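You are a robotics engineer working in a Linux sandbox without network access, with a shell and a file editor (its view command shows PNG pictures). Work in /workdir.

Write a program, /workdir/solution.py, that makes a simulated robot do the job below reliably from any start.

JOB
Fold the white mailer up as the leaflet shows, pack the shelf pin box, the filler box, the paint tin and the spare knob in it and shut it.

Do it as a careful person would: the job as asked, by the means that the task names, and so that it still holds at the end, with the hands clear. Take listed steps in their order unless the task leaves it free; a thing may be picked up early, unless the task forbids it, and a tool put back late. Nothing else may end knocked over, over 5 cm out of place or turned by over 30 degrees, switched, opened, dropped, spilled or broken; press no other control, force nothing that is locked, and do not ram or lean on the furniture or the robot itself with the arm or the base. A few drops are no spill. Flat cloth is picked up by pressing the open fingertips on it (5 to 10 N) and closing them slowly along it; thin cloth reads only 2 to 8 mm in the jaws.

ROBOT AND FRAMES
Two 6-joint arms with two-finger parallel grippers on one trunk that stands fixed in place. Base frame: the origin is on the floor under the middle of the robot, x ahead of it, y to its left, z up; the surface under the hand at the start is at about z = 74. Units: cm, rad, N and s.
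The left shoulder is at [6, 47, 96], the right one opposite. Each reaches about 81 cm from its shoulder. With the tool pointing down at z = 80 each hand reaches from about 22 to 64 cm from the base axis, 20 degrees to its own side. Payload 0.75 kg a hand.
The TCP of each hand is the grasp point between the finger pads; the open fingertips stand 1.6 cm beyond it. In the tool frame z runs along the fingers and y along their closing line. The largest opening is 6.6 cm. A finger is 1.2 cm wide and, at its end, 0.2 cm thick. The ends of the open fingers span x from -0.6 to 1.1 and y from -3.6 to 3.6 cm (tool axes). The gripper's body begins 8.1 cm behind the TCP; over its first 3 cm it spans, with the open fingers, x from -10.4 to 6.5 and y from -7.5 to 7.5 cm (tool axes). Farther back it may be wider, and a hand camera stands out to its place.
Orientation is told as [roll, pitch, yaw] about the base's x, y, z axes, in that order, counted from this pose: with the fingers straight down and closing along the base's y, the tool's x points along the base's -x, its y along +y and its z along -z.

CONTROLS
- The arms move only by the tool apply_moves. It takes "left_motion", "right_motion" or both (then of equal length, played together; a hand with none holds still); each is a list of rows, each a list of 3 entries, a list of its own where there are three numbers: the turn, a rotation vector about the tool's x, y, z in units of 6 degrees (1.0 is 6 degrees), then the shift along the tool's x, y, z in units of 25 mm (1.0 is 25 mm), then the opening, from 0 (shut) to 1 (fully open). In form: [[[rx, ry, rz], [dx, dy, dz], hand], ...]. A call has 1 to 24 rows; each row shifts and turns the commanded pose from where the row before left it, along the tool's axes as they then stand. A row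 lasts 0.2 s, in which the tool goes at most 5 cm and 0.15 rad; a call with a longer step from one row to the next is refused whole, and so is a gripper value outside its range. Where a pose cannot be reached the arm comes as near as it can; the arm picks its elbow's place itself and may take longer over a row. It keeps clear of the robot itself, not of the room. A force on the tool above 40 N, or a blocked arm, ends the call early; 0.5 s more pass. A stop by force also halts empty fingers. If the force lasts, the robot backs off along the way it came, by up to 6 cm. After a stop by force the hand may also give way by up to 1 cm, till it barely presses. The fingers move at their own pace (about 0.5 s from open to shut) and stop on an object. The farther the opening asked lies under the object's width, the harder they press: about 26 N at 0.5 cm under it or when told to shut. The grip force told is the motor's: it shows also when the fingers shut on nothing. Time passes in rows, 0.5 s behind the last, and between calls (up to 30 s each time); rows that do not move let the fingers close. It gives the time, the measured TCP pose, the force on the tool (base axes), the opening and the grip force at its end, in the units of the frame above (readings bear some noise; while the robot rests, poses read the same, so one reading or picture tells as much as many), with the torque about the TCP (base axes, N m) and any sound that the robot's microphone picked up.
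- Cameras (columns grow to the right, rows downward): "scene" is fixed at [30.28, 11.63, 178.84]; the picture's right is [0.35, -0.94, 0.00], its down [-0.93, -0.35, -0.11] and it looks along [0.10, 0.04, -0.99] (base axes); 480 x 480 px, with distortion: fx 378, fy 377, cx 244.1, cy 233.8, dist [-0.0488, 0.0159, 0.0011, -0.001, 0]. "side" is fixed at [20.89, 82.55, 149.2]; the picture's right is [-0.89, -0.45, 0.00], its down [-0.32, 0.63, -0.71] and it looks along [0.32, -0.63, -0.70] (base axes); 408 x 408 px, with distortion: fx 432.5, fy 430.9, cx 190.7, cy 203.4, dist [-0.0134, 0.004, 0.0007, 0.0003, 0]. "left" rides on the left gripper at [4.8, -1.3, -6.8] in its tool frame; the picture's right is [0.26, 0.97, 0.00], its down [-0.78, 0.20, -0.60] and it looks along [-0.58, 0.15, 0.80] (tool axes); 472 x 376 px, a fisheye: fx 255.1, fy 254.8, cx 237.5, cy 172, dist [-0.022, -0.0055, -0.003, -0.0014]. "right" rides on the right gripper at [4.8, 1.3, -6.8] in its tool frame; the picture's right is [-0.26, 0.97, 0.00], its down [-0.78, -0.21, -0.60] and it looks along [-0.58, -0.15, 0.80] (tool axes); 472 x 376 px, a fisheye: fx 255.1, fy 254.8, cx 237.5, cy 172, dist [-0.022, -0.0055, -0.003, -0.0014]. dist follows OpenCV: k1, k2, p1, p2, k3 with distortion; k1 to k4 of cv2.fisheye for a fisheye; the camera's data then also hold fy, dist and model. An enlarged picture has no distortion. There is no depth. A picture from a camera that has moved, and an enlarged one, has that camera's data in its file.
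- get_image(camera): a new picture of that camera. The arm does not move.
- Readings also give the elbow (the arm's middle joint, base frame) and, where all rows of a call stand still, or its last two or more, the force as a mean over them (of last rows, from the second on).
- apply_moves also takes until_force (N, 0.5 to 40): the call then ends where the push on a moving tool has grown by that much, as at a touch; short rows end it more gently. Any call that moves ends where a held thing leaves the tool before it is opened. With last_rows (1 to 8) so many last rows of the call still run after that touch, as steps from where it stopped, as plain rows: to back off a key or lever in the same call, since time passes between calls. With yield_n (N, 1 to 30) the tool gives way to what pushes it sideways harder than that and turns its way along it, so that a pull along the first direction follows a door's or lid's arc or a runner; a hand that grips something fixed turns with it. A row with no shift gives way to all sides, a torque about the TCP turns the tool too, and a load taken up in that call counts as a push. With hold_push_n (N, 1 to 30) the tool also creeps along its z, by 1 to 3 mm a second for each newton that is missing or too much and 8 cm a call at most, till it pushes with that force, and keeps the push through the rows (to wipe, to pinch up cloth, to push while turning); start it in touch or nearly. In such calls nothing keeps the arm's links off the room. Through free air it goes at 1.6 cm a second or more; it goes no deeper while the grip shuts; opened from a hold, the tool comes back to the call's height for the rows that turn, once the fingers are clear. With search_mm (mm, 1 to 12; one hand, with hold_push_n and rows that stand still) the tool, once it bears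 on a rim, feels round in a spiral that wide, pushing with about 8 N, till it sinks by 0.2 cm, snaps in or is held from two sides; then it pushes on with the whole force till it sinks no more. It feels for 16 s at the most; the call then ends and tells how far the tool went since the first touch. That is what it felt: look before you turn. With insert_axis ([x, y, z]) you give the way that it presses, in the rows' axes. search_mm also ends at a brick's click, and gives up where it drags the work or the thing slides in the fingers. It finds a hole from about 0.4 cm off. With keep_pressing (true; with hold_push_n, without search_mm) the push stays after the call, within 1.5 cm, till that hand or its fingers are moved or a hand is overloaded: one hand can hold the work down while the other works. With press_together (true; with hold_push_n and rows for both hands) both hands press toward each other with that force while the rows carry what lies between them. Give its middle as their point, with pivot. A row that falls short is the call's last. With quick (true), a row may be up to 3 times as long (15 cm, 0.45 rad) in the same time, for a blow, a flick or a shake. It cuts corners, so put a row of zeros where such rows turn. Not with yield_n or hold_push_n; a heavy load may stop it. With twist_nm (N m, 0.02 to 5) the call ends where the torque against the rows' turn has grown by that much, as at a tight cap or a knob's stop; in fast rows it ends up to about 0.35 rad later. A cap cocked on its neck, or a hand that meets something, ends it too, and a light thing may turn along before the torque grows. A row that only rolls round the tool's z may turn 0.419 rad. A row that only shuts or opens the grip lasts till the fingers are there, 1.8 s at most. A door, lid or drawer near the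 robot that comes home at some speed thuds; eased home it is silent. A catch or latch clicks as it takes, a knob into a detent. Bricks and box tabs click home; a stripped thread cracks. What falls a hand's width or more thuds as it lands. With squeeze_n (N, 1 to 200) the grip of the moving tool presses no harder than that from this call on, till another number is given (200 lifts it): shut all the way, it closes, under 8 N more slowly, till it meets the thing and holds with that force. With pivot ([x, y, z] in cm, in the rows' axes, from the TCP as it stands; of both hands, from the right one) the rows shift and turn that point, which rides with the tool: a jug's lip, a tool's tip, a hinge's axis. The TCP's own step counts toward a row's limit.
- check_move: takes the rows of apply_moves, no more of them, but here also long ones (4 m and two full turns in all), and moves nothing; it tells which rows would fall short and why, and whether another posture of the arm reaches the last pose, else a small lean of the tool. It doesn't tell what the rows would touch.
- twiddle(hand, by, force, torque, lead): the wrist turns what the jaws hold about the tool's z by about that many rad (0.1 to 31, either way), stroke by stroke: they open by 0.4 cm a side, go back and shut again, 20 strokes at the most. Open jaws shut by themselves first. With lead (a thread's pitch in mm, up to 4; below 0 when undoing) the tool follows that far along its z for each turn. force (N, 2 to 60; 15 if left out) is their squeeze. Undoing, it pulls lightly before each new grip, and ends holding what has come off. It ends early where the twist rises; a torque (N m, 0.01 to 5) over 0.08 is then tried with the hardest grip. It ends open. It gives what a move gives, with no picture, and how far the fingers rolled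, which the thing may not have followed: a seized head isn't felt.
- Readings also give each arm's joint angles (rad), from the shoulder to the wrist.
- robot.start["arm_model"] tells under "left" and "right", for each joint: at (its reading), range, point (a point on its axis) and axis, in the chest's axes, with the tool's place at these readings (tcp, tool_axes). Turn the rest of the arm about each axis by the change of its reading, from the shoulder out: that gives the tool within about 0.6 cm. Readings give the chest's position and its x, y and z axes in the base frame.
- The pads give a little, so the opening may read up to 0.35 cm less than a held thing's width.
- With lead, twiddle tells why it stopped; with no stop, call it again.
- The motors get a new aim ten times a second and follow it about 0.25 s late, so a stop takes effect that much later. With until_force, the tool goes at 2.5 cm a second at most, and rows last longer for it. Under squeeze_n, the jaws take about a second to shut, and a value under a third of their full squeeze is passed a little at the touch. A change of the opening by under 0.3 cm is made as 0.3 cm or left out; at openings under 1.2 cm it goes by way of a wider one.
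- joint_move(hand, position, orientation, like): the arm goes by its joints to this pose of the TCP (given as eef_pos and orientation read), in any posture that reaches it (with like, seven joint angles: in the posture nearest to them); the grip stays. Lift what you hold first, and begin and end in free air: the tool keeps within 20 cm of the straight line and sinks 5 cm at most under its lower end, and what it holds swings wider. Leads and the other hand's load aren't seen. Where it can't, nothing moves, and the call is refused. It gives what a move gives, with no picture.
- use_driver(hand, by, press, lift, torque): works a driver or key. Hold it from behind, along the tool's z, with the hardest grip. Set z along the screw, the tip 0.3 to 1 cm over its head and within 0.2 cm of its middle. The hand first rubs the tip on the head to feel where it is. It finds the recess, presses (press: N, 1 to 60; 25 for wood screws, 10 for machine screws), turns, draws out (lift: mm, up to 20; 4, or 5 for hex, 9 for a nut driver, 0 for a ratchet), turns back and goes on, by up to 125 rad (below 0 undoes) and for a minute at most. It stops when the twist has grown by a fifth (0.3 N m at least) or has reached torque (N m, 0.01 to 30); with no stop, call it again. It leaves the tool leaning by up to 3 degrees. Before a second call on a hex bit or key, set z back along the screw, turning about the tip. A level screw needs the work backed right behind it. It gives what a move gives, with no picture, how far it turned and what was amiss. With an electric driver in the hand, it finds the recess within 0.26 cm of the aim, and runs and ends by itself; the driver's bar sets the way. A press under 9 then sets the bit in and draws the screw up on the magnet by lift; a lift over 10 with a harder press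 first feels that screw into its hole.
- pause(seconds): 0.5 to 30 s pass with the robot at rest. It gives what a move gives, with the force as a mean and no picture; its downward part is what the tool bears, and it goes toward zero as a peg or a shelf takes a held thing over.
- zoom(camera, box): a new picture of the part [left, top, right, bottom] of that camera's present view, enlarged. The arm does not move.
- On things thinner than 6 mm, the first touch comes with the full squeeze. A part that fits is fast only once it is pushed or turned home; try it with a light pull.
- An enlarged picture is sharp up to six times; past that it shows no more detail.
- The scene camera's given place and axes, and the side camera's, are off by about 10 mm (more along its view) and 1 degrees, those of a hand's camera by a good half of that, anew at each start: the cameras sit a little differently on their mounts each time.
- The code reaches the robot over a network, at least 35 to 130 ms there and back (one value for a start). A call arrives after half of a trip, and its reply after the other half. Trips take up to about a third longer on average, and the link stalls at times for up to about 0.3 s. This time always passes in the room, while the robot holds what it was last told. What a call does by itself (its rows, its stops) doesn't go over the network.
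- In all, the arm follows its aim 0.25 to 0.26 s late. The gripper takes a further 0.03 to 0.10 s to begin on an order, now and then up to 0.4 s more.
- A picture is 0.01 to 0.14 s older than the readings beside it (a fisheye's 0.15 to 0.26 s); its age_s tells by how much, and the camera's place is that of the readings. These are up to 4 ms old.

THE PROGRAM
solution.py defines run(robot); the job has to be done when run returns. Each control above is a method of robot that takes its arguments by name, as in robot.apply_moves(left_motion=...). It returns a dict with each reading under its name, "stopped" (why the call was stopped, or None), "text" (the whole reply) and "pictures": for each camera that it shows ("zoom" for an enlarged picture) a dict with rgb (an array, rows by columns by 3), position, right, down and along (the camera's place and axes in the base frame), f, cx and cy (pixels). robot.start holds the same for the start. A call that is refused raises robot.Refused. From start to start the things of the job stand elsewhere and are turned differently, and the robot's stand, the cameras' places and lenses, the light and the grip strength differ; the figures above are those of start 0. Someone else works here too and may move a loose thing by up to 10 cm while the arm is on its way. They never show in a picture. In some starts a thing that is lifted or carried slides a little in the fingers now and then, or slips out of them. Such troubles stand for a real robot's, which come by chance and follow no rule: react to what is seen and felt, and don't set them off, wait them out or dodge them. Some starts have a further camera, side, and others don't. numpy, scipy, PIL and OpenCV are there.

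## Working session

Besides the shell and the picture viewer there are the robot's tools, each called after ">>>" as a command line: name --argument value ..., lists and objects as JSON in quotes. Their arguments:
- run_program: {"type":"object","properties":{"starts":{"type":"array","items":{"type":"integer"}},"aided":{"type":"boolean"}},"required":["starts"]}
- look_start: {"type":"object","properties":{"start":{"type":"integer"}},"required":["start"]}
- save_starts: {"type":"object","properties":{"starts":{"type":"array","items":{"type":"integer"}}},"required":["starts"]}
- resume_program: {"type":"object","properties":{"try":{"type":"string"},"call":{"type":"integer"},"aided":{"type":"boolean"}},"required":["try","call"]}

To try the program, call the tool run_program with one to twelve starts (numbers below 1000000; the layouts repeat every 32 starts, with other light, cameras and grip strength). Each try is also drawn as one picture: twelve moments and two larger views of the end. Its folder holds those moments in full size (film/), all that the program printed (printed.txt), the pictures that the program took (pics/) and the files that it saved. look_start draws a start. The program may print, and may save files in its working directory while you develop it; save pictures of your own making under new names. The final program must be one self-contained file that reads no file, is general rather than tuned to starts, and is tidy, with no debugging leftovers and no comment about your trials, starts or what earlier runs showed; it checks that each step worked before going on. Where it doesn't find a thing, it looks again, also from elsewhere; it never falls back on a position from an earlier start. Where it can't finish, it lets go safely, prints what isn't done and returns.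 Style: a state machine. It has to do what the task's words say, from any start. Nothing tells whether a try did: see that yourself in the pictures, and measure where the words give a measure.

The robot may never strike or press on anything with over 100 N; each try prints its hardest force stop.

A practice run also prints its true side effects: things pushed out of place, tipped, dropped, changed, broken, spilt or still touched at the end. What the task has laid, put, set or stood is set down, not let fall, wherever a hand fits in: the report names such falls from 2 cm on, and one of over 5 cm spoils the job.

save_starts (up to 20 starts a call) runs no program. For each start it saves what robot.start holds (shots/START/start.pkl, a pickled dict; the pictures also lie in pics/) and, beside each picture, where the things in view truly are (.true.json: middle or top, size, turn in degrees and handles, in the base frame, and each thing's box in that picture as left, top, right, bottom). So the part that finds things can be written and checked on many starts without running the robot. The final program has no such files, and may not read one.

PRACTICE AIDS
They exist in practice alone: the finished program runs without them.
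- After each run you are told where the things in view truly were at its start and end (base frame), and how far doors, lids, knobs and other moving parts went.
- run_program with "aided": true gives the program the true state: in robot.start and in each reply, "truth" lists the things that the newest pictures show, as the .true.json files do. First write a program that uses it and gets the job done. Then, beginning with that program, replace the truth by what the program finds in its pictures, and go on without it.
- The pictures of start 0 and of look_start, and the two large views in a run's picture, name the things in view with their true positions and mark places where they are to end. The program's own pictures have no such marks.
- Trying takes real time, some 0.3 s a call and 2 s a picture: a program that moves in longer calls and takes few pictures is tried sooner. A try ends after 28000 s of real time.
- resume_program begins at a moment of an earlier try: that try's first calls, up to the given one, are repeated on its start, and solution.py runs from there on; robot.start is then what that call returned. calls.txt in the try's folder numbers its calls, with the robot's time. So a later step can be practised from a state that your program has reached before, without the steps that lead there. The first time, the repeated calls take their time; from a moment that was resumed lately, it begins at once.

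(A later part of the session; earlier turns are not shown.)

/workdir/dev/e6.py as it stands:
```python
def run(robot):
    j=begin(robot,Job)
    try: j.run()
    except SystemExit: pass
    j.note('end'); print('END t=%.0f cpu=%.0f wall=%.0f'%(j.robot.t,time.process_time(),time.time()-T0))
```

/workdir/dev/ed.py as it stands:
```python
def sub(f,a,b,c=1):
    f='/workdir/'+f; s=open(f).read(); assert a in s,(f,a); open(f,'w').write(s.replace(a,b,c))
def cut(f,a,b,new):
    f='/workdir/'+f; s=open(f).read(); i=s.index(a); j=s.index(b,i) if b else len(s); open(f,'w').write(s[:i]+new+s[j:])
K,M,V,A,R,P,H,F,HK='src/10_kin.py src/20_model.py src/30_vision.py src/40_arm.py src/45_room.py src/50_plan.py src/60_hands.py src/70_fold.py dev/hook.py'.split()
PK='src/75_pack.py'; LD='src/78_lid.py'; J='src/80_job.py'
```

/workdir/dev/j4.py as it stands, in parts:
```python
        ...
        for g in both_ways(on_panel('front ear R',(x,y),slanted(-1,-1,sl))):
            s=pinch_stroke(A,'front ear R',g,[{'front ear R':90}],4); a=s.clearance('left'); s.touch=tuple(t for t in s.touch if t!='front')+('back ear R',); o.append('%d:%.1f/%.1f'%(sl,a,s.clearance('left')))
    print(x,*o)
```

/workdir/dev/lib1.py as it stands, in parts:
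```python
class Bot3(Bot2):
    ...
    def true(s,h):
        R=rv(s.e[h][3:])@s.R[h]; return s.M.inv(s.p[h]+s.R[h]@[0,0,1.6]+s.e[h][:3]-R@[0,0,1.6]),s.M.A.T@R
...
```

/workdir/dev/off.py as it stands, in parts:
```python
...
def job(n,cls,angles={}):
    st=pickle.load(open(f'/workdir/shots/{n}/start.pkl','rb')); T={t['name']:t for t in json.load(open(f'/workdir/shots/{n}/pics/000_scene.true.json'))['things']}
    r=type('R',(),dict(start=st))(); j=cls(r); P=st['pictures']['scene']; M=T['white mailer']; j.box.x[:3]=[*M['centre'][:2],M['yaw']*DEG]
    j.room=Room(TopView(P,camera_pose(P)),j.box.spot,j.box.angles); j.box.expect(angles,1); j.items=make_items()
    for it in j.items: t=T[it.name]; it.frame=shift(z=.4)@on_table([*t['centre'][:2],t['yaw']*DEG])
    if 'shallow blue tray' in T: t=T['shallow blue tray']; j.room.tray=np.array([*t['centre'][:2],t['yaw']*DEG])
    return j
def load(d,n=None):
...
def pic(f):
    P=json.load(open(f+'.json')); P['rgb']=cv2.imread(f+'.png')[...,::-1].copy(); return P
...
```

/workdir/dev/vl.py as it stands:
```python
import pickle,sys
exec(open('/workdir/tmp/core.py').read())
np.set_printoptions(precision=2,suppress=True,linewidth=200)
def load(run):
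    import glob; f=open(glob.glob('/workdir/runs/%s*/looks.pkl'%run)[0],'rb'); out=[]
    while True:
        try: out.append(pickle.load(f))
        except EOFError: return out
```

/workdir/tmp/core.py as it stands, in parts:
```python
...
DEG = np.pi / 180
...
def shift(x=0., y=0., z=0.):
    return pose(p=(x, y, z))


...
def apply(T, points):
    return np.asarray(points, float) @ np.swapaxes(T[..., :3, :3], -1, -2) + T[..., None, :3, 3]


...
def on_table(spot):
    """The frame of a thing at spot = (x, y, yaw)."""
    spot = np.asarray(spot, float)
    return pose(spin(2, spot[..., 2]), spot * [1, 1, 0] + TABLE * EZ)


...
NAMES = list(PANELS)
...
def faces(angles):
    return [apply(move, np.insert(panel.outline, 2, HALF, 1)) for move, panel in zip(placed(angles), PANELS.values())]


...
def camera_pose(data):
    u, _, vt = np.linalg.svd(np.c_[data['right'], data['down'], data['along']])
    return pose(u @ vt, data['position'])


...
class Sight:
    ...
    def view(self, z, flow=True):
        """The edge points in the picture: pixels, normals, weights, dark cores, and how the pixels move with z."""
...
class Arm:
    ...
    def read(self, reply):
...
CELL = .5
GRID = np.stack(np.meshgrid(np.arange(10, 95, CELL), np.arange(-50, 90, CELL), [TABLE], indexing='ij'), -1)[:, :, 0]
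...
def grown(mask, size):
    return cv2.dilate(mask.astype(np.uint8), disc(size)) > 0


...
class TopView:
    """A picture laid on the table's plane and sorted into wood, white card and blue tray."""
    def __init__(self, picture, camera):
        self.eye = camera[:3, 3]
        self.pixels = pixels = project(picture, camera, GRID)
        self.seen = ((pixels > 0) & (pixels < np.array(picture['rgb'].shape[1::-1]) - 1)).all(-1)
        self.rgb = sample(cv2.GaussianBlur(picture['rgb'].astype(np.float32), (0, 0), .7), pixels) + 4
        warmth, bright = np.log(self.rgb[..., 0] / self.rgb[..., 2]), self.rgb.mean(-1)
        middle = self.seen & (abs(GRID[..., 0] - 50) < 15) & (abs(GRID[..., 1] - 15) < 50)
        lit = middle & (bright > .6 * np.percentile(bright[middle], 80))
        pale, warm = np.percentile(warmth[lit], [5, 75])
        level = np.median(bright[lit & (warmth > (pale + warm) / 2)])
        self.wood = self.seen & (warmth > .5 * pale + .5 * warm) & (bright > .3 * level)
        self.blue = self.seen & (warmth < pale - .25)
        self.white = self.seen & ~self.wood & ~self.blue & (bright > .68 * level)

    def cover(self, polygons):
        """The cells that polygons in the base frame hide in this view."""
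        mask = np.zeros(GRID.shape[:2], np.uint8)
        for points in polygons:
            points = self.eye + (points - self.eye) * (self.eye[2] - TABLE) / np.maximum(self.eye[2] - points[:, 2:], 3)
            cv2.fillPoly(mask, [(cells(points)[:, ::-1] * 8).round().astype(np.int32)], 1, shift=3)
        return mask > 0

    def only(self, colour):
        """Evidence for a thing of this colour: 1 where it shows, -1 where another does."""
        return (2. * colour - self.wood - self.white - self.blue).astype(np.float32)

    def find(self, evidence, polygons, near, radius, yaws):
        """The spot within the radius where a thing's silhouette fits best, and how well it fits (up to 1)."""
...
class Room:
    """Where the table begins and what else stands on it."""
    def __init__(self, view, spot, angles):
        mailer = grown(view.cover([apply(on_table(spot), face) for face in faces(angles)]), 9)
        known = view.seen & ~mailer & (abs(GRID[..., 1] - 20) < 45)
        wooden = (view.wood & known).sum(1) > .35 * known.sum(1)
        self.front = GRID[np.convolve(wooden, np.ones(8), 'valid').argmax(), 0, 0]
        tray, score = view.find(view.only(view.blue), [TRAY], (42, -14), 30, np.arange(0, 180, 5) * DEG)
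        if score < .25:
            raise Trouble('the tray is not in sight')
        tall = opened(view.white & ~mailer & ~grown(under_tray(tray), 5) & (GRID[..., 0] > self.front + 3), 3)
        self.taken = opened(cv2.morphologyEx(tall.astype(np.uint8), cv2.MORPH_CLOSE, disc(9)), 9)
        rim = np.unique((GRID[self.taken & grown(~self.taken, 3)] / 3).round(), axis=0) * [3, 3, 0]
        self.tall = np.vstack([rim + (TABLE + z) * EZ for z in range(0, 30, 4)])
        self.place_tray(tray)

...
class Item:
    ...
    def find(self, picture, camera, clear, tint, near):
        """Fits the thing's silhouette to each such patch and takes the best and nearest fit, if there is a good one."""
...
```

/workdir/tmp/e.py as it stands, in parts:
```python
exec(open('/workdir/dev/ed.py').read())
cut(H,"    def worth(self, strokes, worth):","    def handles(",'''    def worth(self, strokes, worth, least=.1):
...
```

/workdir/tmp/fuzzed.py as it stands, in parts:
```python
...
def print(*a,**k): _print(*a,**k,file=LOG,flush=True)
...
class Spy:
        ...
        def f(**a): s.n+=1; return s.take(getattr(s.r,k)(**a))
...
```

View /workdir/tmp/pk.png

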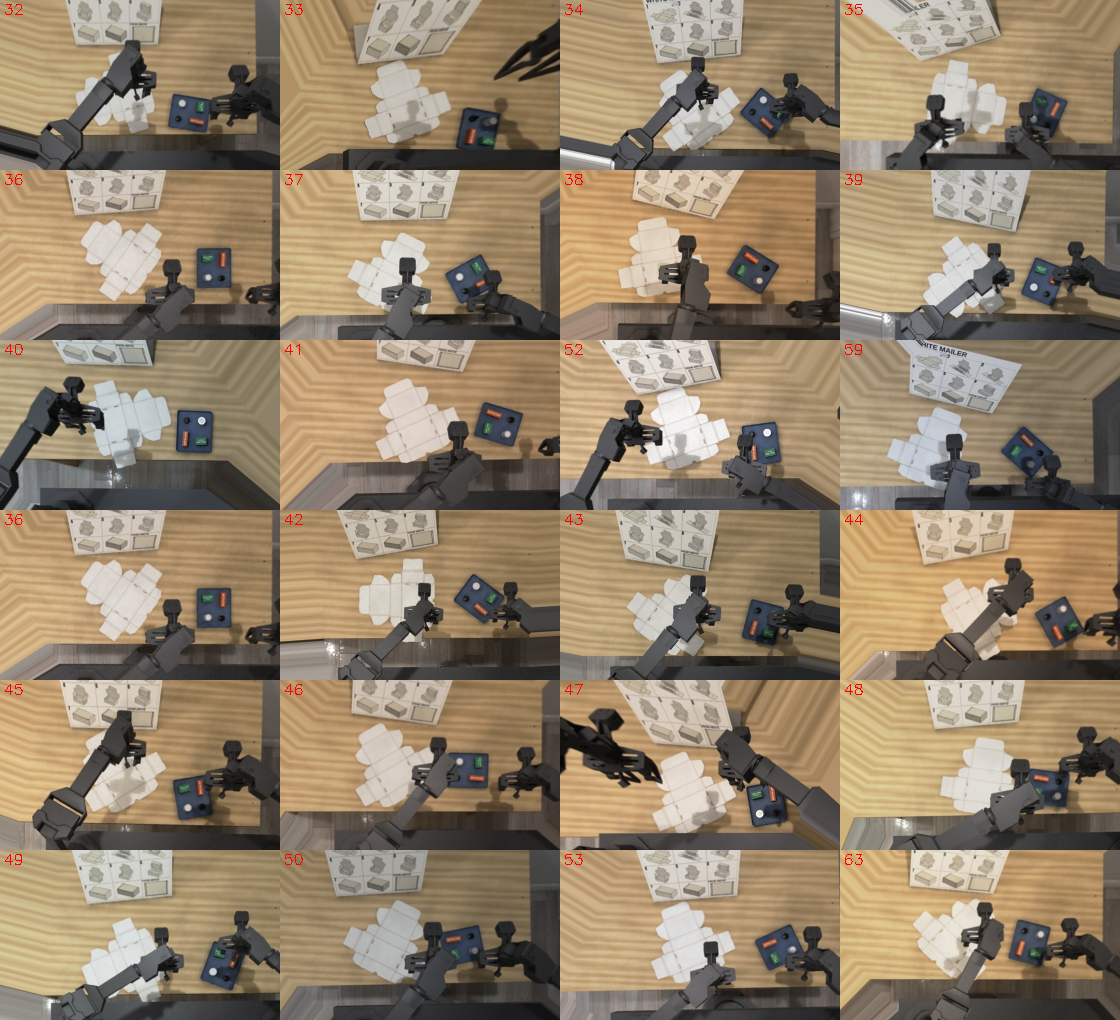

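```bash
cd /workdir && grep -n "def survey" -A42 src/60_hands.py; cat > tmp/a.py <<'E'
exec(open('/workdir/dev/off.py').read())
import glob
np.set_printoptions(precision=1,linewidth=220,suppress=True)
for d in sorted(glob.glob('/workdir/runs/06[67]_start*')):
    fs=sorted(glob.glob(d+'/pics/*_scene.png'),key=lambda f:int(f.split('/')[-1].split('_')[0]))
    P=pic(fs[1][:-4]); v=TopView(P,camera_pose(P))
    warmth, bright = np.log(v.rgb[..., 0] / v.rgb[..., 2]), v.rgb.mean(-1)
    middle = v.seen & (abs(GRID[..., 0] - 50) < 15) & (abs(GRID[..., 1] - 15) < 50)
    lit = middle & (bright > .6 * np.percentile(bright[middle], 80))
    pale, warm = np.percentile(warmth[lit], [5, 75]); level = np.median(bright[lit & (warmth > (pale + warm) / 2)])
    k=v.seen&(abs(GRID[..., 1] - 20) < 45)
    print(d[-2:],fs[1][-13:-10],'%.2f %.2f'%(pale,warm),' '.join('%2d/%2d'%(10*np.median((warmth[i][k[i]]-pale)/(warm-pale)),10*np.median(bright[i][k[i]]/level)) if k[i].any() else '  -  ' for i in range(8,60,3)))
E
OMP_NUM_THREADS=1 python tmp/a.py
```

```text
178:    def survey(self, near, radius, yaws):
179-        """Finds the mailer and maps the table, first with the scene camera and then with the left hand's."""
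180-        box, picture = self.box, self.robot.get_image(camera='scene')['pictures']['scene']
181-        view = TopView(picture, shift(*self.skew) @ camera_pose(picture))
182-        spot, score = view.find(view.only(view.white), faces(box.angles), near, radius, yaws)
183-        if score < .3:
184-            raise Trouble('the mailer is not in sight')
185-        self.room = Room(view, spot, box.angles)
186-        box.disturb(3, 4, spot)
187-        self.park(self.right)
188-        self.overview(self.left)
189-        self.skew[:2] += box.spot[:2] - spot[:2]
190-        self.room = Room(TopView(picture, shift(*self.skew) @ camera_pose(picture)), box.spot, box.angles)
191-
192-    # choosing where the mailer has to lie for a stroke
193-
194-    def hold_margins(self, holds, frames):
195-        poses = frames[..., None, :, :] @ holds
196-        margins = reach_margin('right', poses[..., None, :, :], 1)
197-        return poses, np.minimum(margins, (poses[..., 0, 3] - self.room.front - 4) / 10)
198-
199-    def margin(self, arm, stroke, frames):
200-        poses = frames[..., None, :, :] @ stroke.poses[stroke.keys]
201-        margin = reach_margin(arm.side, poses, stroke.wrist)
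202-        if hasattr(stroke, 'rests'):
203-            margin = np.minimum(margin, (apply(frames, stroke.rests)[..., 0].min(-1) - self.room.front - 1) / 10)
204-        if stroke.holds is not None:
205-            margin = np.minimum(margin, self.hold_margins(stroke.holds, frames)[1].max(-1))
206-        return margin
207-
208-    def keeps_from(self, arm, stroke, frame, points):
209-        q = inverse(arm.side, frame @ stroke.poses[stroke.keys], stroke.wrist)
210-        local = apply(inv(forward(arm.side, q)), points)
211-        return min(body_distance(arm.side, local).min(), finger_distance(local, OPEN).min(),
212-                   arm_distance(arm.side, q, points).min())
213-
214-    def best_hold(self, stroke, frame, spare):
215-        """The right hand's best pose for holding the mailer during a stroke of the left; None if there is none."""
216-        poses, margins = self.hold_margins(stroke.holds, frame)
217-        firm = ~CARRIED[INDEX['outer ' + 'LR'[int(stroke.holds[0, 0, 3] > 0)]], CARD_OWNER]
218-        swept = np.vstack([card(stroke.shapes[k])[firm] for k in stroke.keys[::2]])
219-        things = np.vstack([self.room.points, apply(frame, swept[swept[:, 2] > 1])])
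220-        for i in np.argsort(-np.minimum(margins, .2 if stroke.holds[0, 2, 3] > 3 else .3), kind='stable'):
32 010 0.02 0.47 -1/ 4 -1/ 4 -1/ 4 -1/ 4  3/ 4  4/ 4  4/ 4  4/ 4  4/ 4 10/ 5  8/ 7  8/ 7  1/ 6  1/ 7  1/ 8  0/ 9  0/10  0/ 9
33 010 0.07 0.54  0/ 3  0/ 3  0/ 3  0/ 3  4/ 4  9/ 8  9/ 8  9/ 9  8/ 8  8/ 9  4/10  1/10  1/10  1/10  0/11  1/11  1/10  1/11
34 010 0.01 0.45 -1/ 4 -1/ 4  2/ 5  3/ 5  5/ 4  8/ 9  8/ 9  8/ 8  8/ 9  3/ 8  1/ 9  3/10  2/10  1/11  0/11  0/10  0/11  0/ 9
35 010 0.03 0.46  0/ 4  0/ 3  2/ 2  1/ 5  1/ 5  1/ 5  1/ 5  5/ 6  7/ 5  5/ 6  1/ 5  0/ 6  1/ 6  1/ 8  1/10  1/10  1/11  0/10
36 010 0.05 0.49  0/ 4  0/ 4  1/ 3  1/ 5  1/ 5  1/ 5  2/ 5  2/ 5  2/ 5  5/ 5  9/ 9  9/ 9  9/ 9  8/ 9  8/ 9  3/ 9  8/ 9  8/10
37 010 0.03 0.49  0/ 4  0/ 4  2/ 4  1/ 5  2/ 3  3/ 3  8/ 7  8/ 9  7/ 9  5/ 8  0/ 6  0/ 6  0/ 6  0/ 6  0/ 6  0/10  0/10  0/10
38 010 0.15 0.66  0/ 3  0/ 3  3/ 3  2/ 6  2/ 6  2/ 6  2/ 6  3/ 5  3/ 5  4/ 5  9/10  9/ 9  9/ 9  8/ 9  9/ 9  2/ 9  2/ 9  0/ 9
39 010 -0.01 0.41 -1/ 4 -1/ 4 -1/ 4 -1/ 4  3/ 5  2/ 4  7/ 6  8/ 8  9/ 8  7/ 8  1/ 8  0/ 8  0/ 9  0/ 9  0/ 8  0/ 9  0/ 7  0/ 7
40 010 -0.06 0.32 -2/ 4 -2/ 4 -2/ 4 -2/ 5 -2/ 5  1/ 6  1/ 6  1/ 6  1/ 6  2/ 6  2/ 5  2/ 5  2/ 5  3/ 5  9/ 8  9/10 10/10  9/ 9
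41 010 0.10 0.51 -1/ 3 -1/ 3  0/ 3  0/ 4  1/ 5  1/ 4  1/ 4  0/ 4  1/ 4  1/ 4  1/ 4  1/ 4  1/ 4  5/ 4  8/ 8  5/ 9  7/10  9/ 9
52 010 0.01 0.41 -1/ 4  0/ 5  1/ 5  1/ 5  1/ 5  1/ 5  1/ 5  1/ 5  9/ 9 10/ 9  9/ 9  9/ 9  9/ 9  2/ 9  1/10  0/10  0/10  0/10
59 010 -0.08 0.35 -1/ 4  1/ 3  1/ 4  1/ 4  0/ 4  0/ 4  6/10  0/ 7  4/ 7  0/ 9  0/ 8  0/ 7  0/ 7  0/ 8  0/10  0/11  0/11  0/10
36 010 0.05 0.49  0/ 4  0/ 4  1/ 3  1/ 5  1/ 5  1/ 5  2/ 5  2/ 5  2/ 5  5/ 5  9/ 9  9/ 9  9/ 9  8/ 9  8/ 9  3/ 9  8/ 9  8/10
42 010 0.07 0.51  0/ 4  0/ 4  1/ 6  2/ 5  3/ 5  3/ 5  3/ 5  3/ 5  3/ 6  3/ 5  3/ 5  9/ 6  9/ 9 10/ 8  9/ 8  9/10  9/ 9  7/ 9
43 010 0.04 0.46 -1/ 4 -1/ 4  2/ 3  2/ 3  2/ 4  6/ 4  8/ 9  9/ 9  9/ 8  8/ 9  8/ 8  3/ 7  2/ 7  3/ 7  0/ 9  0/ 9  0/ 8  0/ 7
44 010 0.15 0.65  0/ 4  0/ 4  0/ 4  0/ 4  3/ 3  4/ 4  4/ 4  7/ 6  8/ 9  9/ 9  8/ 8  9/ 9  8/ 8  8/ 9  9/ 9  8/ 9  2/ 9  2/ 9
45 010 0.09 0.54  0/ 4  0/ 4  0/ 4  0/ 4  4/ 4  4/ 4  8/ 6  9/ 7  9/ 8  9/ 7  8/ 8  5/ 8  1/ 9  1/ 9  0/ 8  0/ 7  0/ 7  1/ 8
46 010 0.10 0.53  0/ 4  0/ 4  0/ 4  0/ 3  4/ 3  5/ 3  5/ 3  5/ 3  5/ 3  5/ 3 10/ 5  9/ 9 10/ 9  9/ 8  9/ 9  9/ 8  9/ 8  8/ 8
47 010 0.09 0.54  0/ 5  0/ 5  0/ 5  7/ 8  9/ 9  8/ 9  9/10  1/10  1/10  1/10  1/11  1/11  1/10  1/11  1/11  1/10  1/11  0/12
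48 010 0.04 0.49  0/ 4  0/ 3  0/ 3  2/ 5  3/ 5  3/ 5  2/ 5  3/ 5  4/ 5  8/ 6  8/ 9  8/ 9  0/ 9  0/ 9  0/10  0/ 9  0/ 9  0/10
49 010 -0.02 0.43  0/ 4 -1/ 4  0/ 4  0/ 4  3/ 5  3/ 5  8/ 6  8/ 9  8/ 9  5/ 8  0/ 9  0/ 8  0/ 8  0/ 9  0/ 8  0/ 9  0/ 9  0/10
50 010 -0.01 0.39 -1/ 3 -1/ 4 -1/ 3  1/ 4  1/ 6  2/ 5  2/ 4  2/ 4  2/ 5  5/ 5 10/ 7 10/ 8 10/ 8  9/ 9  7/ 7  0/ 7  0/ 7  0/ 5
53 010 0.00 0.46  0/ 3  1/ 5  1/ 5  1/ 5  1/ 5  2/ 5  2/ 5  4/ 5  8/ 8  9/ 9  9/ 9  9/ 8  9/ 9  8/ 8  6/ 8  6/10  1/10  0/10
63 010 0.08 0.57  0/ 4  0/ 4  0/ 4  0/ 4  0/ 4  4/ 3  5/ 3  5/ 3  5/ 4  5/ 4  5/ 4  8/ 9  9/10  9/10  9/ 9  9/10  8/ 9  8/ 9
```

```bash
cd /workdir && python - <<'E'
exec(open('/workdir/dev/ed.py').read())
sub(R,"""        self.wood = self.seen & (warmth > .5 * pale + .5 * warm) & (bright > .3 * level)
""","""        self.wood, self.top = (self.seen & (warmth > pale + k * (warm - pale)) & (bright > .3 * level) for k in (.5, .7))
""")
sub(R,"""        wooden = (view.wood & known).sum(1) > .35 * known.sum(1)
        self.front = GRID[np.convolve(wooden, np.ones(8), 'valid').argmax(), 0, 0]
""","""        wooden = (view.top & known).sum(1) / (known.sum(1) + 1)
        self.front = GRID[np.correlate(wooden[:70], np.repeat([-1, 1], 8)).argmax() + 8, 0, 0]
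""")
E
cat > tmp/a.py <<'E'
exec(open('/workdir/dev/off.py').read())
import glob
ims=[]; flat=dict.fromkeys(NAMES[1:],0.)
L=[(int(d.split('start')[1]),sorted(glob.glob(d+'/pics/*_scene.png'),key=lambda f:int(f.split('/')[-1].split('_')[0]))[1]) for d in sorted(glob.glob('/workdir/runs/06[2-7]_start*')) if len(glob.glob(d+'/pics/010_scene.png'))]
L=dict(L); L={**{n:'/workdir/shots/%d/pics/000_scene.png'%n for n in range(32)},**L}
out=[]
for n,f in sorted(L.items()):
    P=pic(f[:-4]); v=TopView(P,camera_pose(P))
    M={t['name']:t for t in json.load(open(f'/workdir/shots/{n%32}/pics/000_scene.true.json'))['things']}['white mailer']; t=np.array([*M['centre'][:2],M['yaw']*DEG])
    sp=v.find(v.only(v.white),faces(flat),t,8,t[2]+np.arange(-5,6,5)*DEG)[0]; v=TopView(P,shift(*(t-sp)[:2])@camera_pose(P)); r=Room(v,t,flat)
    mailer = grown(v.cover([apply(on_table(t), face) for face in faces(flat)]), 9); known = v.seen & ~mailer & (abs(GRID[..., 1] - 20) < 45)
    old=GRID[np.convolve((v.wood & known).sum(1) > .35 * known.sum(1), np.ones(8), 'valid').argmax(), 0, 0]
    out.append('%d:%.1f/%.1f'%(n,r.front,old))
    im=np.clip(v.rgb,0,255).astype(np.uint8)[:80,20:240].copy(); i=int((r.front-10)/CELL); im[i,::6]=(255,0,0); im=im[::-1,::-1,::-1].copy(); cv2.putText(im,str(n),(3,14),0,.5,(0,0,255),1); ims.append(im)
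print(' '.join(out)); ims+=[ims[0]*0]*(-len(ims)%5)
cv2.imwrite('/workdir/tmp/pk.png',np.vstack([np.hstack(ims[i:i+5]) for i in range(0,len(ims),5)]))
E
OMP_NUM_THREADS=1 python tmp/a.py
```

```text
0:27.5/27.5 1:18.0/18.0 2:21.0/21.0 3:22.5/22.5 4:27.5/27.5 5:21.5/21.5 6:26.5/26.5 7:23.0/23.0 8:32.0/32.0 9:32.5/32.5 10:31.5/31.5 11:23.0/23.0 12:21.5/21.5 13:22.5/22.5 14:27.0/27.0 15:17.5/17.5 16:27.0/27.0 17:20.0/20.0 18:27.0/27.0 19:18.5/18.5 20:26.5/26.5 21:27.5/27.5 22:22.5/22.5 23:21.0/21.0 24:27.5/27.5 25:32.0/32.0 26:22.0/22.0 27:22.0/22.0 28:22.0/22.0 29:27.5/27.5 30:27.5/27.5 31:27.5/27.5 32:27.0/27.0 33:20.0/20.0 34:22.5/22.5 35:23.0/23.0 36:27.5/27.5 37:22.0/22.0 38:27.0/27.0 39:20.5/20.5 40:31.0/31.0 41:31.5/31.5 42:32.5/32.5 43:22.5/22.5 44:19.5/19.5 45:21.5/21.5 46:18.5/18.5 47:19.5/19.5 48:27.0/27.0 49:19.5/19.5 50:27.0/27.0 52:27.0/27.0 53:27.5/27.5 59:22.5/22.5 63:21.0/21.0
```

View /workdir/tmp/pk.png

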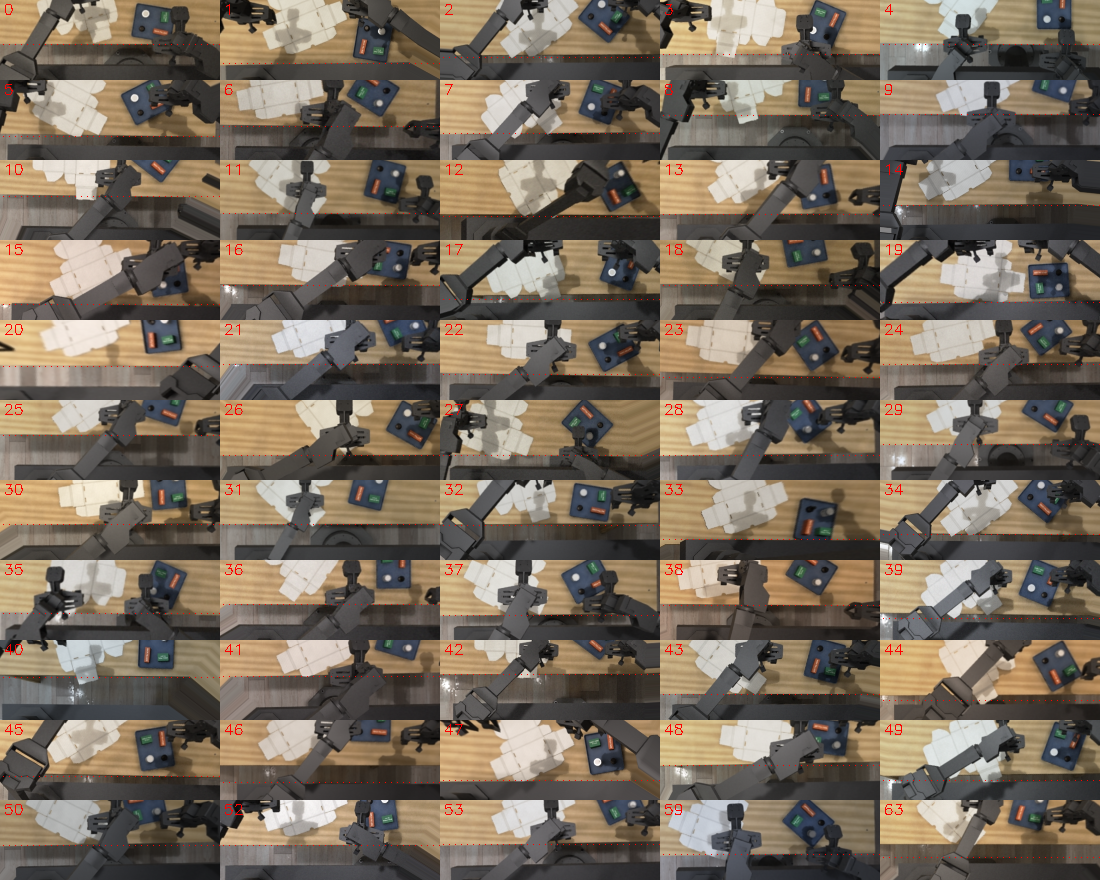

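```bash
cd /workdir && cat dev/vl.py dev/b.sh dev/fz.sh dev/all.sh; cat tmp/fz1.txt
```

```text
import pickle,sys
exec(open('/workdir/tmp/core.py').read())
np.set_printoptions(precision=2,suppress=True,linewidth=200)
def load(run):
    import glob; f=open(glob.glob('/workdir/runs/%s*/looks.pkl'%run)[0],'rb'); out=[]
    while True:
        try: out.append(pickle.load(f))
        except EOFError: return out
# usage: b.sh EXP START [lines]
cd /workdir; cat src/[1-8]*.py > tmp/core.py; cat tmp/core.py dev/hook.py dev/$1.py > solution.py; python dev/fake.py $2 2>&1 | tail -8; tail -${3:-12} tmp/log.txt
# usage: fz.sh FROM TO | fz.sh "list"
cd /workdir; export OMP_NUM_THREADS=1; cat src/[1-8]*.py > tmp/core.py; cat tmp/core.py dev/hook.py dev/e6.py > tmp/fuzzed.py
(if [ -n "$2" ]; then seq $1 $2; else echo $1 | tr ' ' '\n'; fi) | xargs -P2 -I{} sh -c 'SOL=/workdir/tmp/fuzzed.py FUZZ={} TROUBLES=${TR:-8} WD=/workdir/tmp/d{} python dev/fake.py $(({}%32)) > tmp/o{}.txt 2>&1; if grep -q "Giving\|Trouble.*: [^m]" tmp/d{}/log.txt || ! grep -q "FAKE ok" tmp/o{}.txt; then echo {} $(grep -v "FAKE limit\|FAKE ok" tmp/o{}.txt | tail -1 | cut -c1-150) drags $(grep -c "^drag" tmp/d{}/log.txt) $(grep -h "Troub\|Giving\|END" tmp/d{}/log.txt | grep -v moved | sed "s/Trouble while//; s/Not done.*//" | uniq -c | cut -c1-110); else rm -r tmp/d{} tmp/o{}.txt; fi'
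echo done
# usage: all.sh "starts"
cd /workdir; export OMP_NUM_THREADS=1; cat src/[1-8]*.py > tmp/core.py; cat tmp/core.py dev/hook.py dev/e6.py > solution.py
echo $1 | tr ' ' '\n' | xargs -P2 -I{} sh -c 'TROUBLES=${TR:-1} WD=/workdir/tmp/d{} python dev/fake.py {} > tmp/o{}.txt 2>&1; echo {} $(grep -v "FAKE limit" tmp/o{}.txt | tail -1 | cut -c1-150) drags $(grep -c "^drag" tmp/d{}/log.txt) $(grep -h "Troub\|   at\|END" tmp/d{}/log.txt | sed "s/Trouble while//" | awk "!s[\$0]++" | cut -c1-110)'
179 drags 8 1 standing the front and back walls up: the mailer offers no grip 1 at bring < choose < stand_walls < step Trouble 1 END t=624 cpu=20 wall=27
252 drags 10 1 closing the sides: no free way for the right hand 1 at travel < hold < roll < close_sides < step Trouble 1 folding the lid's wings: no free way for the left hand 1 at travel < reach < reach_ < pinch < bend < fold_wings < step Trouble 1 END t=647 cpu=26 wall=36
```

```bash
cd /workdir && cat src/[1-8]*.py > tmp/core.py; OMP_NUM_THREADS=1 python tmp/a.py
```

```text
0:27.5/27.5 1:18.0/18.0 2:22.0/21.0 3:23.0/22.5 4:28.5/27.5 5:22.0/21.5 6:26.5/26.5 7:23.5/23.0 8:32.5/32.0 9:33.0/32.5 10:32.0/31.5 11:23.0/23.0 12:22.5/21.5 13:22.5/22.5 14:27.5/27.0 15:17.5/17.5 16:27.0/27.0 17:22.0/20.0 18:27.5/27.0 19:18.5/18.5 20:27.0/26.5 21:28.0/27.5 22:22.5/22.5 23:21.5/21.0 24:27.5/27.5 25:32.0/32.0 26:22.5/22.0 27:22.5/22.0 28:22.5/22.0 29:28.0/27.5 30:27.5/27.5 31:27.5/27.5 32:27.5/27.0 33:20.0/20.0 34:22.5/22.5 35:23.0/23.0 36:27.5/27.5 37:22.5/22.0 38:27.5/27.0 39:22.0/20.5 40:31.5/31.0 41:32.0/31.5 42:32.5/32.5 43:23.0/22.5 44:22.0/19.5 45:21.5/21.5 46:27.0/18.5 47:19.5/19.5 48:27.0/27.0 49:22.0/19.5 50:27.5/27.0 52:27.5/27.0 53:28.0/27.5 59:22.5/22.5 63:27.5/21.0
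```

View /workdir/tmp/pk.png

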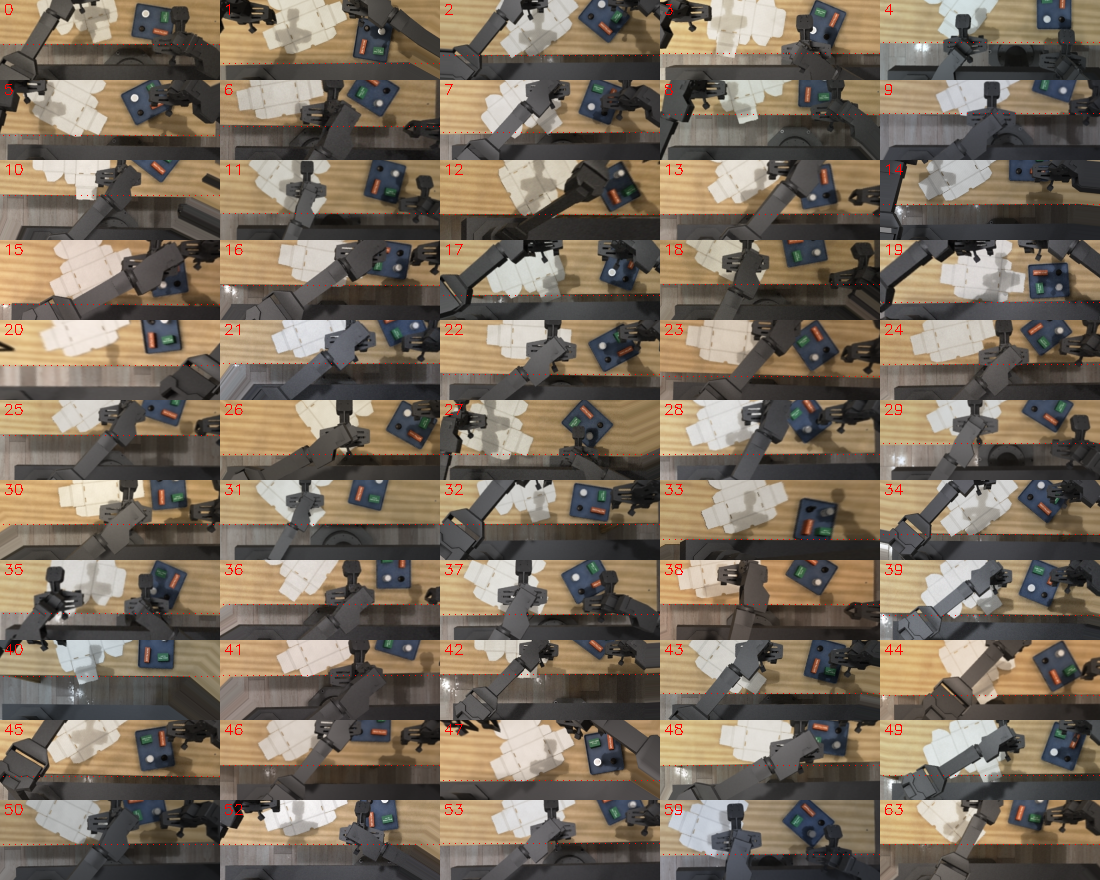

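```bash
cd /workdir && cat src/70_fold.py
```

```text
# ---------------------------------------------------------------- folding

class Folder(Hands):

    def pry_strokes(self, angles, ears):
        """One fingertip presses behind a crease while the other lifts the ear's edge off the table."""
        strokes, leans = [], (0, 0, 10, 20, 30, 40)
        for name in ears:
            panel = PANELS[name]
            heel = np.array([7.44 * panel.out[0], 7.8 * np.sign(panel.crease[1]), 2 * HALF + .07])
            flat = about(heel, -2.8 * DEG * panel.axis) @ aimed(heel + panel.out * OPEN / 2, -EZ, panel.out)
            shapes = [{**angles, name: lean} for lean in leans]
            for T in both_ways(flat):
                poses = [shift(z=3 * (k == 0)) @ about(heel, panel.axis * lean * DEG) @ T for k, lean in enumerate(leans)]
                strokes.append(Stroke(poses, OPEN, shapes, (name, panel.parent), name=name, rests=[heel, heel + 7 * panel.out]))
        return strokes

    def best_pry(self, ears):
        """How to lift one of these ears or, while the mailer offers no grip, any ear that will give one."""
        angles = self.box.angles
        if self.handles(angles):
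            return self.choose(self.pry_strokes(angles, [ear for ear in ears if angles[ear] > 3] or ears))
        strokes = self.fitting(self.pry_strokes(angles, [ear for ear in EARS if max(angles[ear], angles[PANELS[ear].parent]) < RAISED]))
        strokes = sorted(self.possible(strokes, self.box.frame, 0), key=lambda stroke: (angles[stroke.name] < 3, stroke.name not in ears))
        for least, stroke in itertools.product((.12, 0, -.5), strokes):
            if self.handles({**angles, stroke.name: RAISED + 2}, least):
                return stroke
        raise Trouble('no ear is within reach')

    def land(self, arm, T, out):
        """Sets the fingertips down with a firm push, again until they stand where they should."""
        for _ in range(3):
            self.trace(arm, [shift(z=1.2) @ T], push=0)
            self.trace(arm, [T], push=7, speed=.3)
            arm.follow([arm.aim], push=np.clip(arm.push + .6 * (20 - arm.force[2]), 0, 12))
            servo = wrap(arm.links() - arm.aim)
            self.look(arm)
            miss = gap_between(T, self.box.hand(arm))
            print('    miss out %.2f along %.2f z %.2f tilt %.1f F %s push %.0f' % (miss[:3] @ out, miss[:3] @ np.cross(out, EZ), miss[2], miss[3:] @ np.cross(out, EZ) / DEG, arm.force.round(), arm.push))
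            if -.35 < miss[:3] @ out < .85 and np.linalg.norm(miss[:2]) < 1.1 and miss[2] < .17:
                return
            arm.bias += .3 * servo

    def pry(self, stroke):
        arm, panel, box = self.left, PANELS[stroke.name], self.box
        before = box.angles[stroke.name]
        self.reach(arm, stroke)
        self.land(arm, stroke.poses[1], panel.out)
        arm.leaning = True
        arm.jaws(2.6, 12, 5)
        T = arm.aimed_pose()
        heel = apply(T, [[0, -arm.gap / 2 * np.sign(stroke.poses[1, :3, 1] @ panel.out), 0]])[0]
        axis = box.frame[:3, :3] @ panel.axis
        arm.trace([shift(z=.15 * np.sin(a)) @ about(heel, axis * a) @ T for a in np.r_[2, np.linspace(6, 38, 7)] * DEG])
        arm.wait(2)
        self.note('lifted', snap=False)
        arm.relax()
        T = arm.aimed_pose()
        arm.trace([shift(z=z) @ T for z in (.5, 1, 1.5)] + [shift(z=3) @ T @ shift(z=-2)], [2.6, 2.6, OPEN, OPEN])
        box.disturb(1, 4)
        box.expect({stroke.name: max(before + 6, 12)}, 9)
        self.look(arm)

    def bend_strokes(self, angles, name, grips, names, there, back, rest, gap, **details):
        """Pinches a panel, takes creases through the angles there and eases them back to where they will rest."""
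        there, back = through(names, there), through(names, there[-1:] + back)
        return [pinch_stroke(angles, name, way, there + back, gap, peak=2 + len(there), rest=dict(zip(names, rest)), **details)
                for grip in grips for way in both_ways(grip)]

    def bend(self, stroke, push=8):
        arm = self.left
        self.pinch(arm, stroke)
        self.note('pinched', snap=False)
        self.trace(arm, stroke.poses[2:stroke.peak], 0, push=push)
        arm.wait(6)
        self.note('peak')
        self.trace(arm, stroke.poses[stroke.peak:], 0, push=push / 2)
        self.let_go(arm, stroke.gaps[0])
        self.check(arm, 12, 1, 6)

    def wall_strokes(self, angles, wall, n, top=151):
        """Stands a wall up by its raised ear: first half way, then well past upright, with the ear flattened."""
        ear, sx, sy = wall + ' ear ' + n, SIGN[n], PANELS[wall].out[1]
        now, raised = angles[wall], angles[ear]
        if now < 30:
            grips = [on_panel(ear, (sx * 11.3, sy * 8.5), slanted(sx, sy, slant)) for slant in (60, 70)]
            return self.bend_strokes(angles, ear, grips, [wall, ear], [(now, 52), (now + 10, 54), (70, 54)], [(38, 40)], (41, 31), 5.8)
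        steep = wall == 'front' and angles['back'] < 30
        ways = [(10.2, 9.3, 0), (10.2, 9.3, 15), (10.8, 9.4, 30)] if steep else [(11.2, 9.4, 40), (11.8, 9.1, 40), (11.4, 9.3, 50)]
        there = [(max(now, 48), min(raised, 14)), (max(now, 65) + 5, 5), (max(now + 10, 92), 2), (126, 0), (top, -16)]
        grips = [on_panel(ear, (sx * x, sy * y), slanted(sx, sy, slant)) for x, y, slant in ways]
        return self.bend_strokes(angles, ear, grips, [wall, ear], there, [(126, 0), (88, 3)], (sprung_back(top - 4), 3), 5)

    def holds(self, angles, n):
        """How the right hand can hold the mailer at the end opposite to side n: by the closed side, the ears or the flap."""
        sx, far = -SIGN[n], 'outer ' + OPPOSITE[n]
        if far in self.box.locked:
            turns = [leaning(lean, 90 - 90 * sx + aside, 0) for aside in (0, -20 * sx) for lean in (70, 58)]
            return np.array([pose(R, (sx * 8.49, -2, 6.1) - R @ FLANK) for R in turns])
        if max(angles[far], angles['outer ' + n]) > 10:
            turns = [leaning(lean, 90 - 90 * sx, 0) for lean in (66, 72)]
            return np.array([pose(R, (sx * 8.49, 0, 6.1) - R @ FLANK) for R in turns])
        return np.array([pose(leaning(lean, 90 - 90 * sx + aside, 0), (sx * x, 0, 2 * HALF + .5 * np.sin(lean * DEG)))
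                         for x in (12.5, 18.5) for lean in (20, 33, 45) for aside in (0, -25, 25)])

    def ear_strokes(self, angles, wall, n):
        """Pushes an ear round, well past square."""
        ear, sx, sy = wall + ' ear ' + n, SIGN[n], PANELS[wall].out[1]
        now = angles[wall]
        path = through([ear, wall], [(angles[ear], now), (angles[ear] + 25, now + 4), (110, now + 2), (153, now - 2)], 9)
        shapes, turned = [{**angles, **step} for step in path], np.array([step[ear] for step in path])
        ways = ([((20, -90), (32, 10), 180), ((30, -50), (32, 10), -45), ((40, -50), (32, 10), 135)] if wall == 'front' else
                [((48, azimuth), (35, -65), roll) for azimuth in (-30, -15) for roll in (-45, 45)])
        return [push_stroke(ear, (sx * 12.2, sy * 7.3), shapes, turning(first, last, roll, sx, turned / 153),
                            max((turned < 80).sum() - 1, 0), rest={ear: 88, wall: now - 4}, holds=self.holds(angles, n))
                for first, last, roll in ways]

    def sweep(self, stroke):
        arm = self.left
        self.reach(arm, stroke)
        self.trace(arm, stroke.poses[:stroke.peak], 0, speed=1.5)
        arm.wait(5)
        self.note('peak')
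        self.trace(arm, stroke.poses[stroke.peak:], 0)
        self.check(arm, 15, 1, 5)

    def tilt_strokes(self, angles, n):
        """Tips the mailer by its front wall onto a side's flap, which the table then creases."""
        sx, outer, strokes = SIGN[n], PANELS['outer ' + n], []
        path = through(['front'], [(angles['front'],), (91,)], 8)
        tilts = np.r_[np.zeros(len(path)), np.linspace(7, 50, 7), np.linspace(43, 0, 7)] * DEG
        for slant in (0, -20):
            for grip in both_ways(on_panel('front', (sx * 3, -8.8), slanted(sx, -1, slant))):
                stroke = pinch_stroke(angles, 'front', grip, path + path[-1:] * 14, 4, peak=len(path) + 9,
                                      rest={'outer ' + n: 23, 'front': 84})
                stroke.poses[2:] = np.array([about(outer.crease, -outer.axis * tilt) for tilt in tilts]) @ stroke.poses[2:]
                strokes.append(stroke)
        return strokes

    def side_turns(self, n, turned):
        """For both ways round of the hand: where along the side it works, and its turns as the side's creases add up."""
        return [(y, [spin(0, np.interp(now, (110, 160), (0, aslant)) * DEG)
                     @ leaning(np.interp(now, (105, 175), (38, 0)), 90 - 90 * SIGN[n], roll * SIGN[n]) for now in turned])
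                for roll, y, aslant in ((-90, -1.9, 0), (90, -3.2, 15))]

    def side_stroke(self, n, poses, gaps, shapes, peak):
        return Stroke(poses, gaps, shapes, side_names(n) + ['front ear ' + n, 'back ear ' + n], name='inner ' + n,
                      holds=self.holds(shapes[0], n), peak=peak)

    def roll_strokes(self, angles, n):
        """The inner finger wipes the wall's top over the ears and takes the inner wall down; the outer one backs it."""
        sx, names = SIGN[n], side_names(n)
        angles = {**angles, 'front': 90, 'back': 89}
        outer = angles[names[0]]
        rise = through(names + ['at'], [(outer, 0, 0, 19.5), (max(outer, 55), 4, 4, 18.6), (90, 8, 8, 17.8)], 5)
        path = rise + through(names + ['at'], [(90, 8, 8, 17.8), (90, 88, 14, 18), (90, 90, 55, 18.6), (90, 90, 74, 18.9)], 5)[1:]
        shapes, turned, strokes = [{**angles, **step} for step in path], [sum(step[name] for name in names) for step in path], []
        for y, turns in self.side_turns(n, turned):
            poses, gaps = [], []
            for shape, R, now in zip(shapes, turns, turned):
                T = bearing(names[2], (sx * shape['at'], y), shape, R)
                gaps.append(np.clip(np.interp(now, (140, 168, 195, 225), (7.6, 11.7, 11.3, 9.05)) - sx * T[0, 3], 0, OPEN))
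                poses.append(T @ shift(y=gaps[-1] / 2 * np.sign(sx * R[0, 1])))
            strokes.append(self.side_stroke(n, [shift(3.5 * sx, 0, 2) @ poses[0], shift(x=1.5 * sx) @ poses[0], *poses],
                                            [0, 0] + gaps, [angles] * 2 + shapes, 2 + len(rise)))
        return strokes

    def reroll_strokes(self, angles, n):
        """A side that has sprung open again is stood up by the outer finger before the inner one takes it down."""
        sx, names = SIGN[n], side_names(n)
        path = through(names + ['turned', 'x', 'z', 'gap'],
                       [(50, 48, 30, 105, 20, 3.8, OPEN), (50, 48, 50, 105, 11.8, 3.6, 6.4), (90, 48, 40, 112, 9.1, 4.6, 5.4),
                        (90, 62, 40, 130, 9.1, 4.6, 4.9), (90, 80, 40, 153, 9.1, 4.1, 4.2), (90, 90, 50, 168, 9.1, 3.4, 3.4),
                        (90, 90, 74, 175, 9.05, 2.7, 2.5)], 5)
        strokes, shapes, gaps = [], [{**angles, 'front': 90, 'back': 89, **step} for step in path], [step['gap'] for step in path]
        for y, turns in self.side_turns(n, [step['turned'] for step in path]):
            poses = [pose(R, (sx * step['x'], y, step['z'])) @ shift(y=-step['gap'] / 2 * np.sign(sx * R[0, 1])) for step, R in zip(path, turns)]
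            strokes.append(self.side_stroke(n, poses, gaps, shapes, 2))
        return strokes

    def square_walls(self, stroke, n):
        """The holding hand draws the walls upright by side n's ears; it sits down anew where these have slipped away."""
        box, slack = self.box, None
        for _ in range(8):
            self.look(self.left)
            if box.angles['front'] > 86 and 85.5 < box.angles['back'] < 89.5:
                return
            now = ear_tops(box.angles, n)[1] - self.right.grip
            if slack is not None and now > slack + .6:
                self.hold(stroke)
                slack = None
            else:
                slack = now if slack is None else slack
                self.draw_walls(n, {wall: min(goal, box.angles[wall] + 9) for wall, goal in (('front', 89.5), ('back', 87.5))})
        raise Trouble('the walls do not stand upright')

    def roll(self, stroke):
        arm, box, n = self.left, self.box, stroke.name[-1]
        self.release()
        self.travel(arm, box.frame @ shift(stroke.poses[-1, 0, 3] * .7, -1, 13) @ stroke.poses[-1], OPEN, stroke.wrist)
        self.look(arm)
        self.hold(stroke)
        if box.locked:
            self.look(arm)
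        else:
            self.square_walls(stroke, OPPOSITE[n])
        self.travel(arm, box.frame @ stroke.poses[0], stroke.gaps[0], stroke.wrist)
        arm.clicks = self.right.clicks = 0
        self.undertake({'outer ' + n: 50, 'front': 84, 'back': 80})
        self.trace(arm, stroke.poses[:stroke.peak], stroke.gaps[:stroke.peak], speed=.7)
        self.note('risen')
        self.under_way = [closed_side(n)] + [dict(zip(side_names(n), (51, 49, inner)), front=84, back=80) for inner in (3, 60)]
        self.trace(arm, stroke.poses[stroke.peak:], stroke.gaps[stroke.peak:], speed=.7)
        self.note('roll 90/90')
        self.click(stroke)

    def clicked(self):
        return self.left.clicks + self.right.clicks > 1

    def click(self, stroke):
        """Squeezes the inner wall's foot against the outer wall, so that its tabs slide over the slots, and pushes them in.

        Where they will not go, the holding hand eases the front and back walls out, and then in.
        """
        arm, box, n = self.left, self.box, stroke.name[-1]
        sx, y, held = SIGN[n], stroke.poses[-1, 1, 3], self.right.grip
        R = spin(1, -3 * sx * DEG) @ stroke.poses[-1, :3, :3]
        for height, squeeze, ease in ((1, 7, 0), (.7, 7, 0), (1, 11, .5), (.7, 11, .2), (1, 11, -.4), (.4, 7, 0)):
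            if ease and not box.locked:
                self.right.jaws(min(OPEN, held + ease))
            self.trace(arm, [pose(R, (sx * 7.5, y, height))], 3.4, push=0, speed=.4)
            self.trace(arm, [pose(R, (sx * 8.5, y, height + .1))], .9, speed=.15, squeeze_n=40)
            arm.jaws(0, 40, 6)
            self.note('squeezed')
            if not self.clicked():
                arm.jaws(0, squeeze, 4)
                self.trace(arm, [pose(R, (sx * 8.5, y, height - .4))], push=12, speed=.1)
                self.note('pushed', snap=False)
            if self.clicked():
                box.lock(closed_side(n))
                self.under_way = []
                break
        self.let_go(arm, 3, 7)
        self.release()
        self.check(arm, 10, hidden=['top ' + n, 'front ear ' + n, 'back ear ' + n])
```

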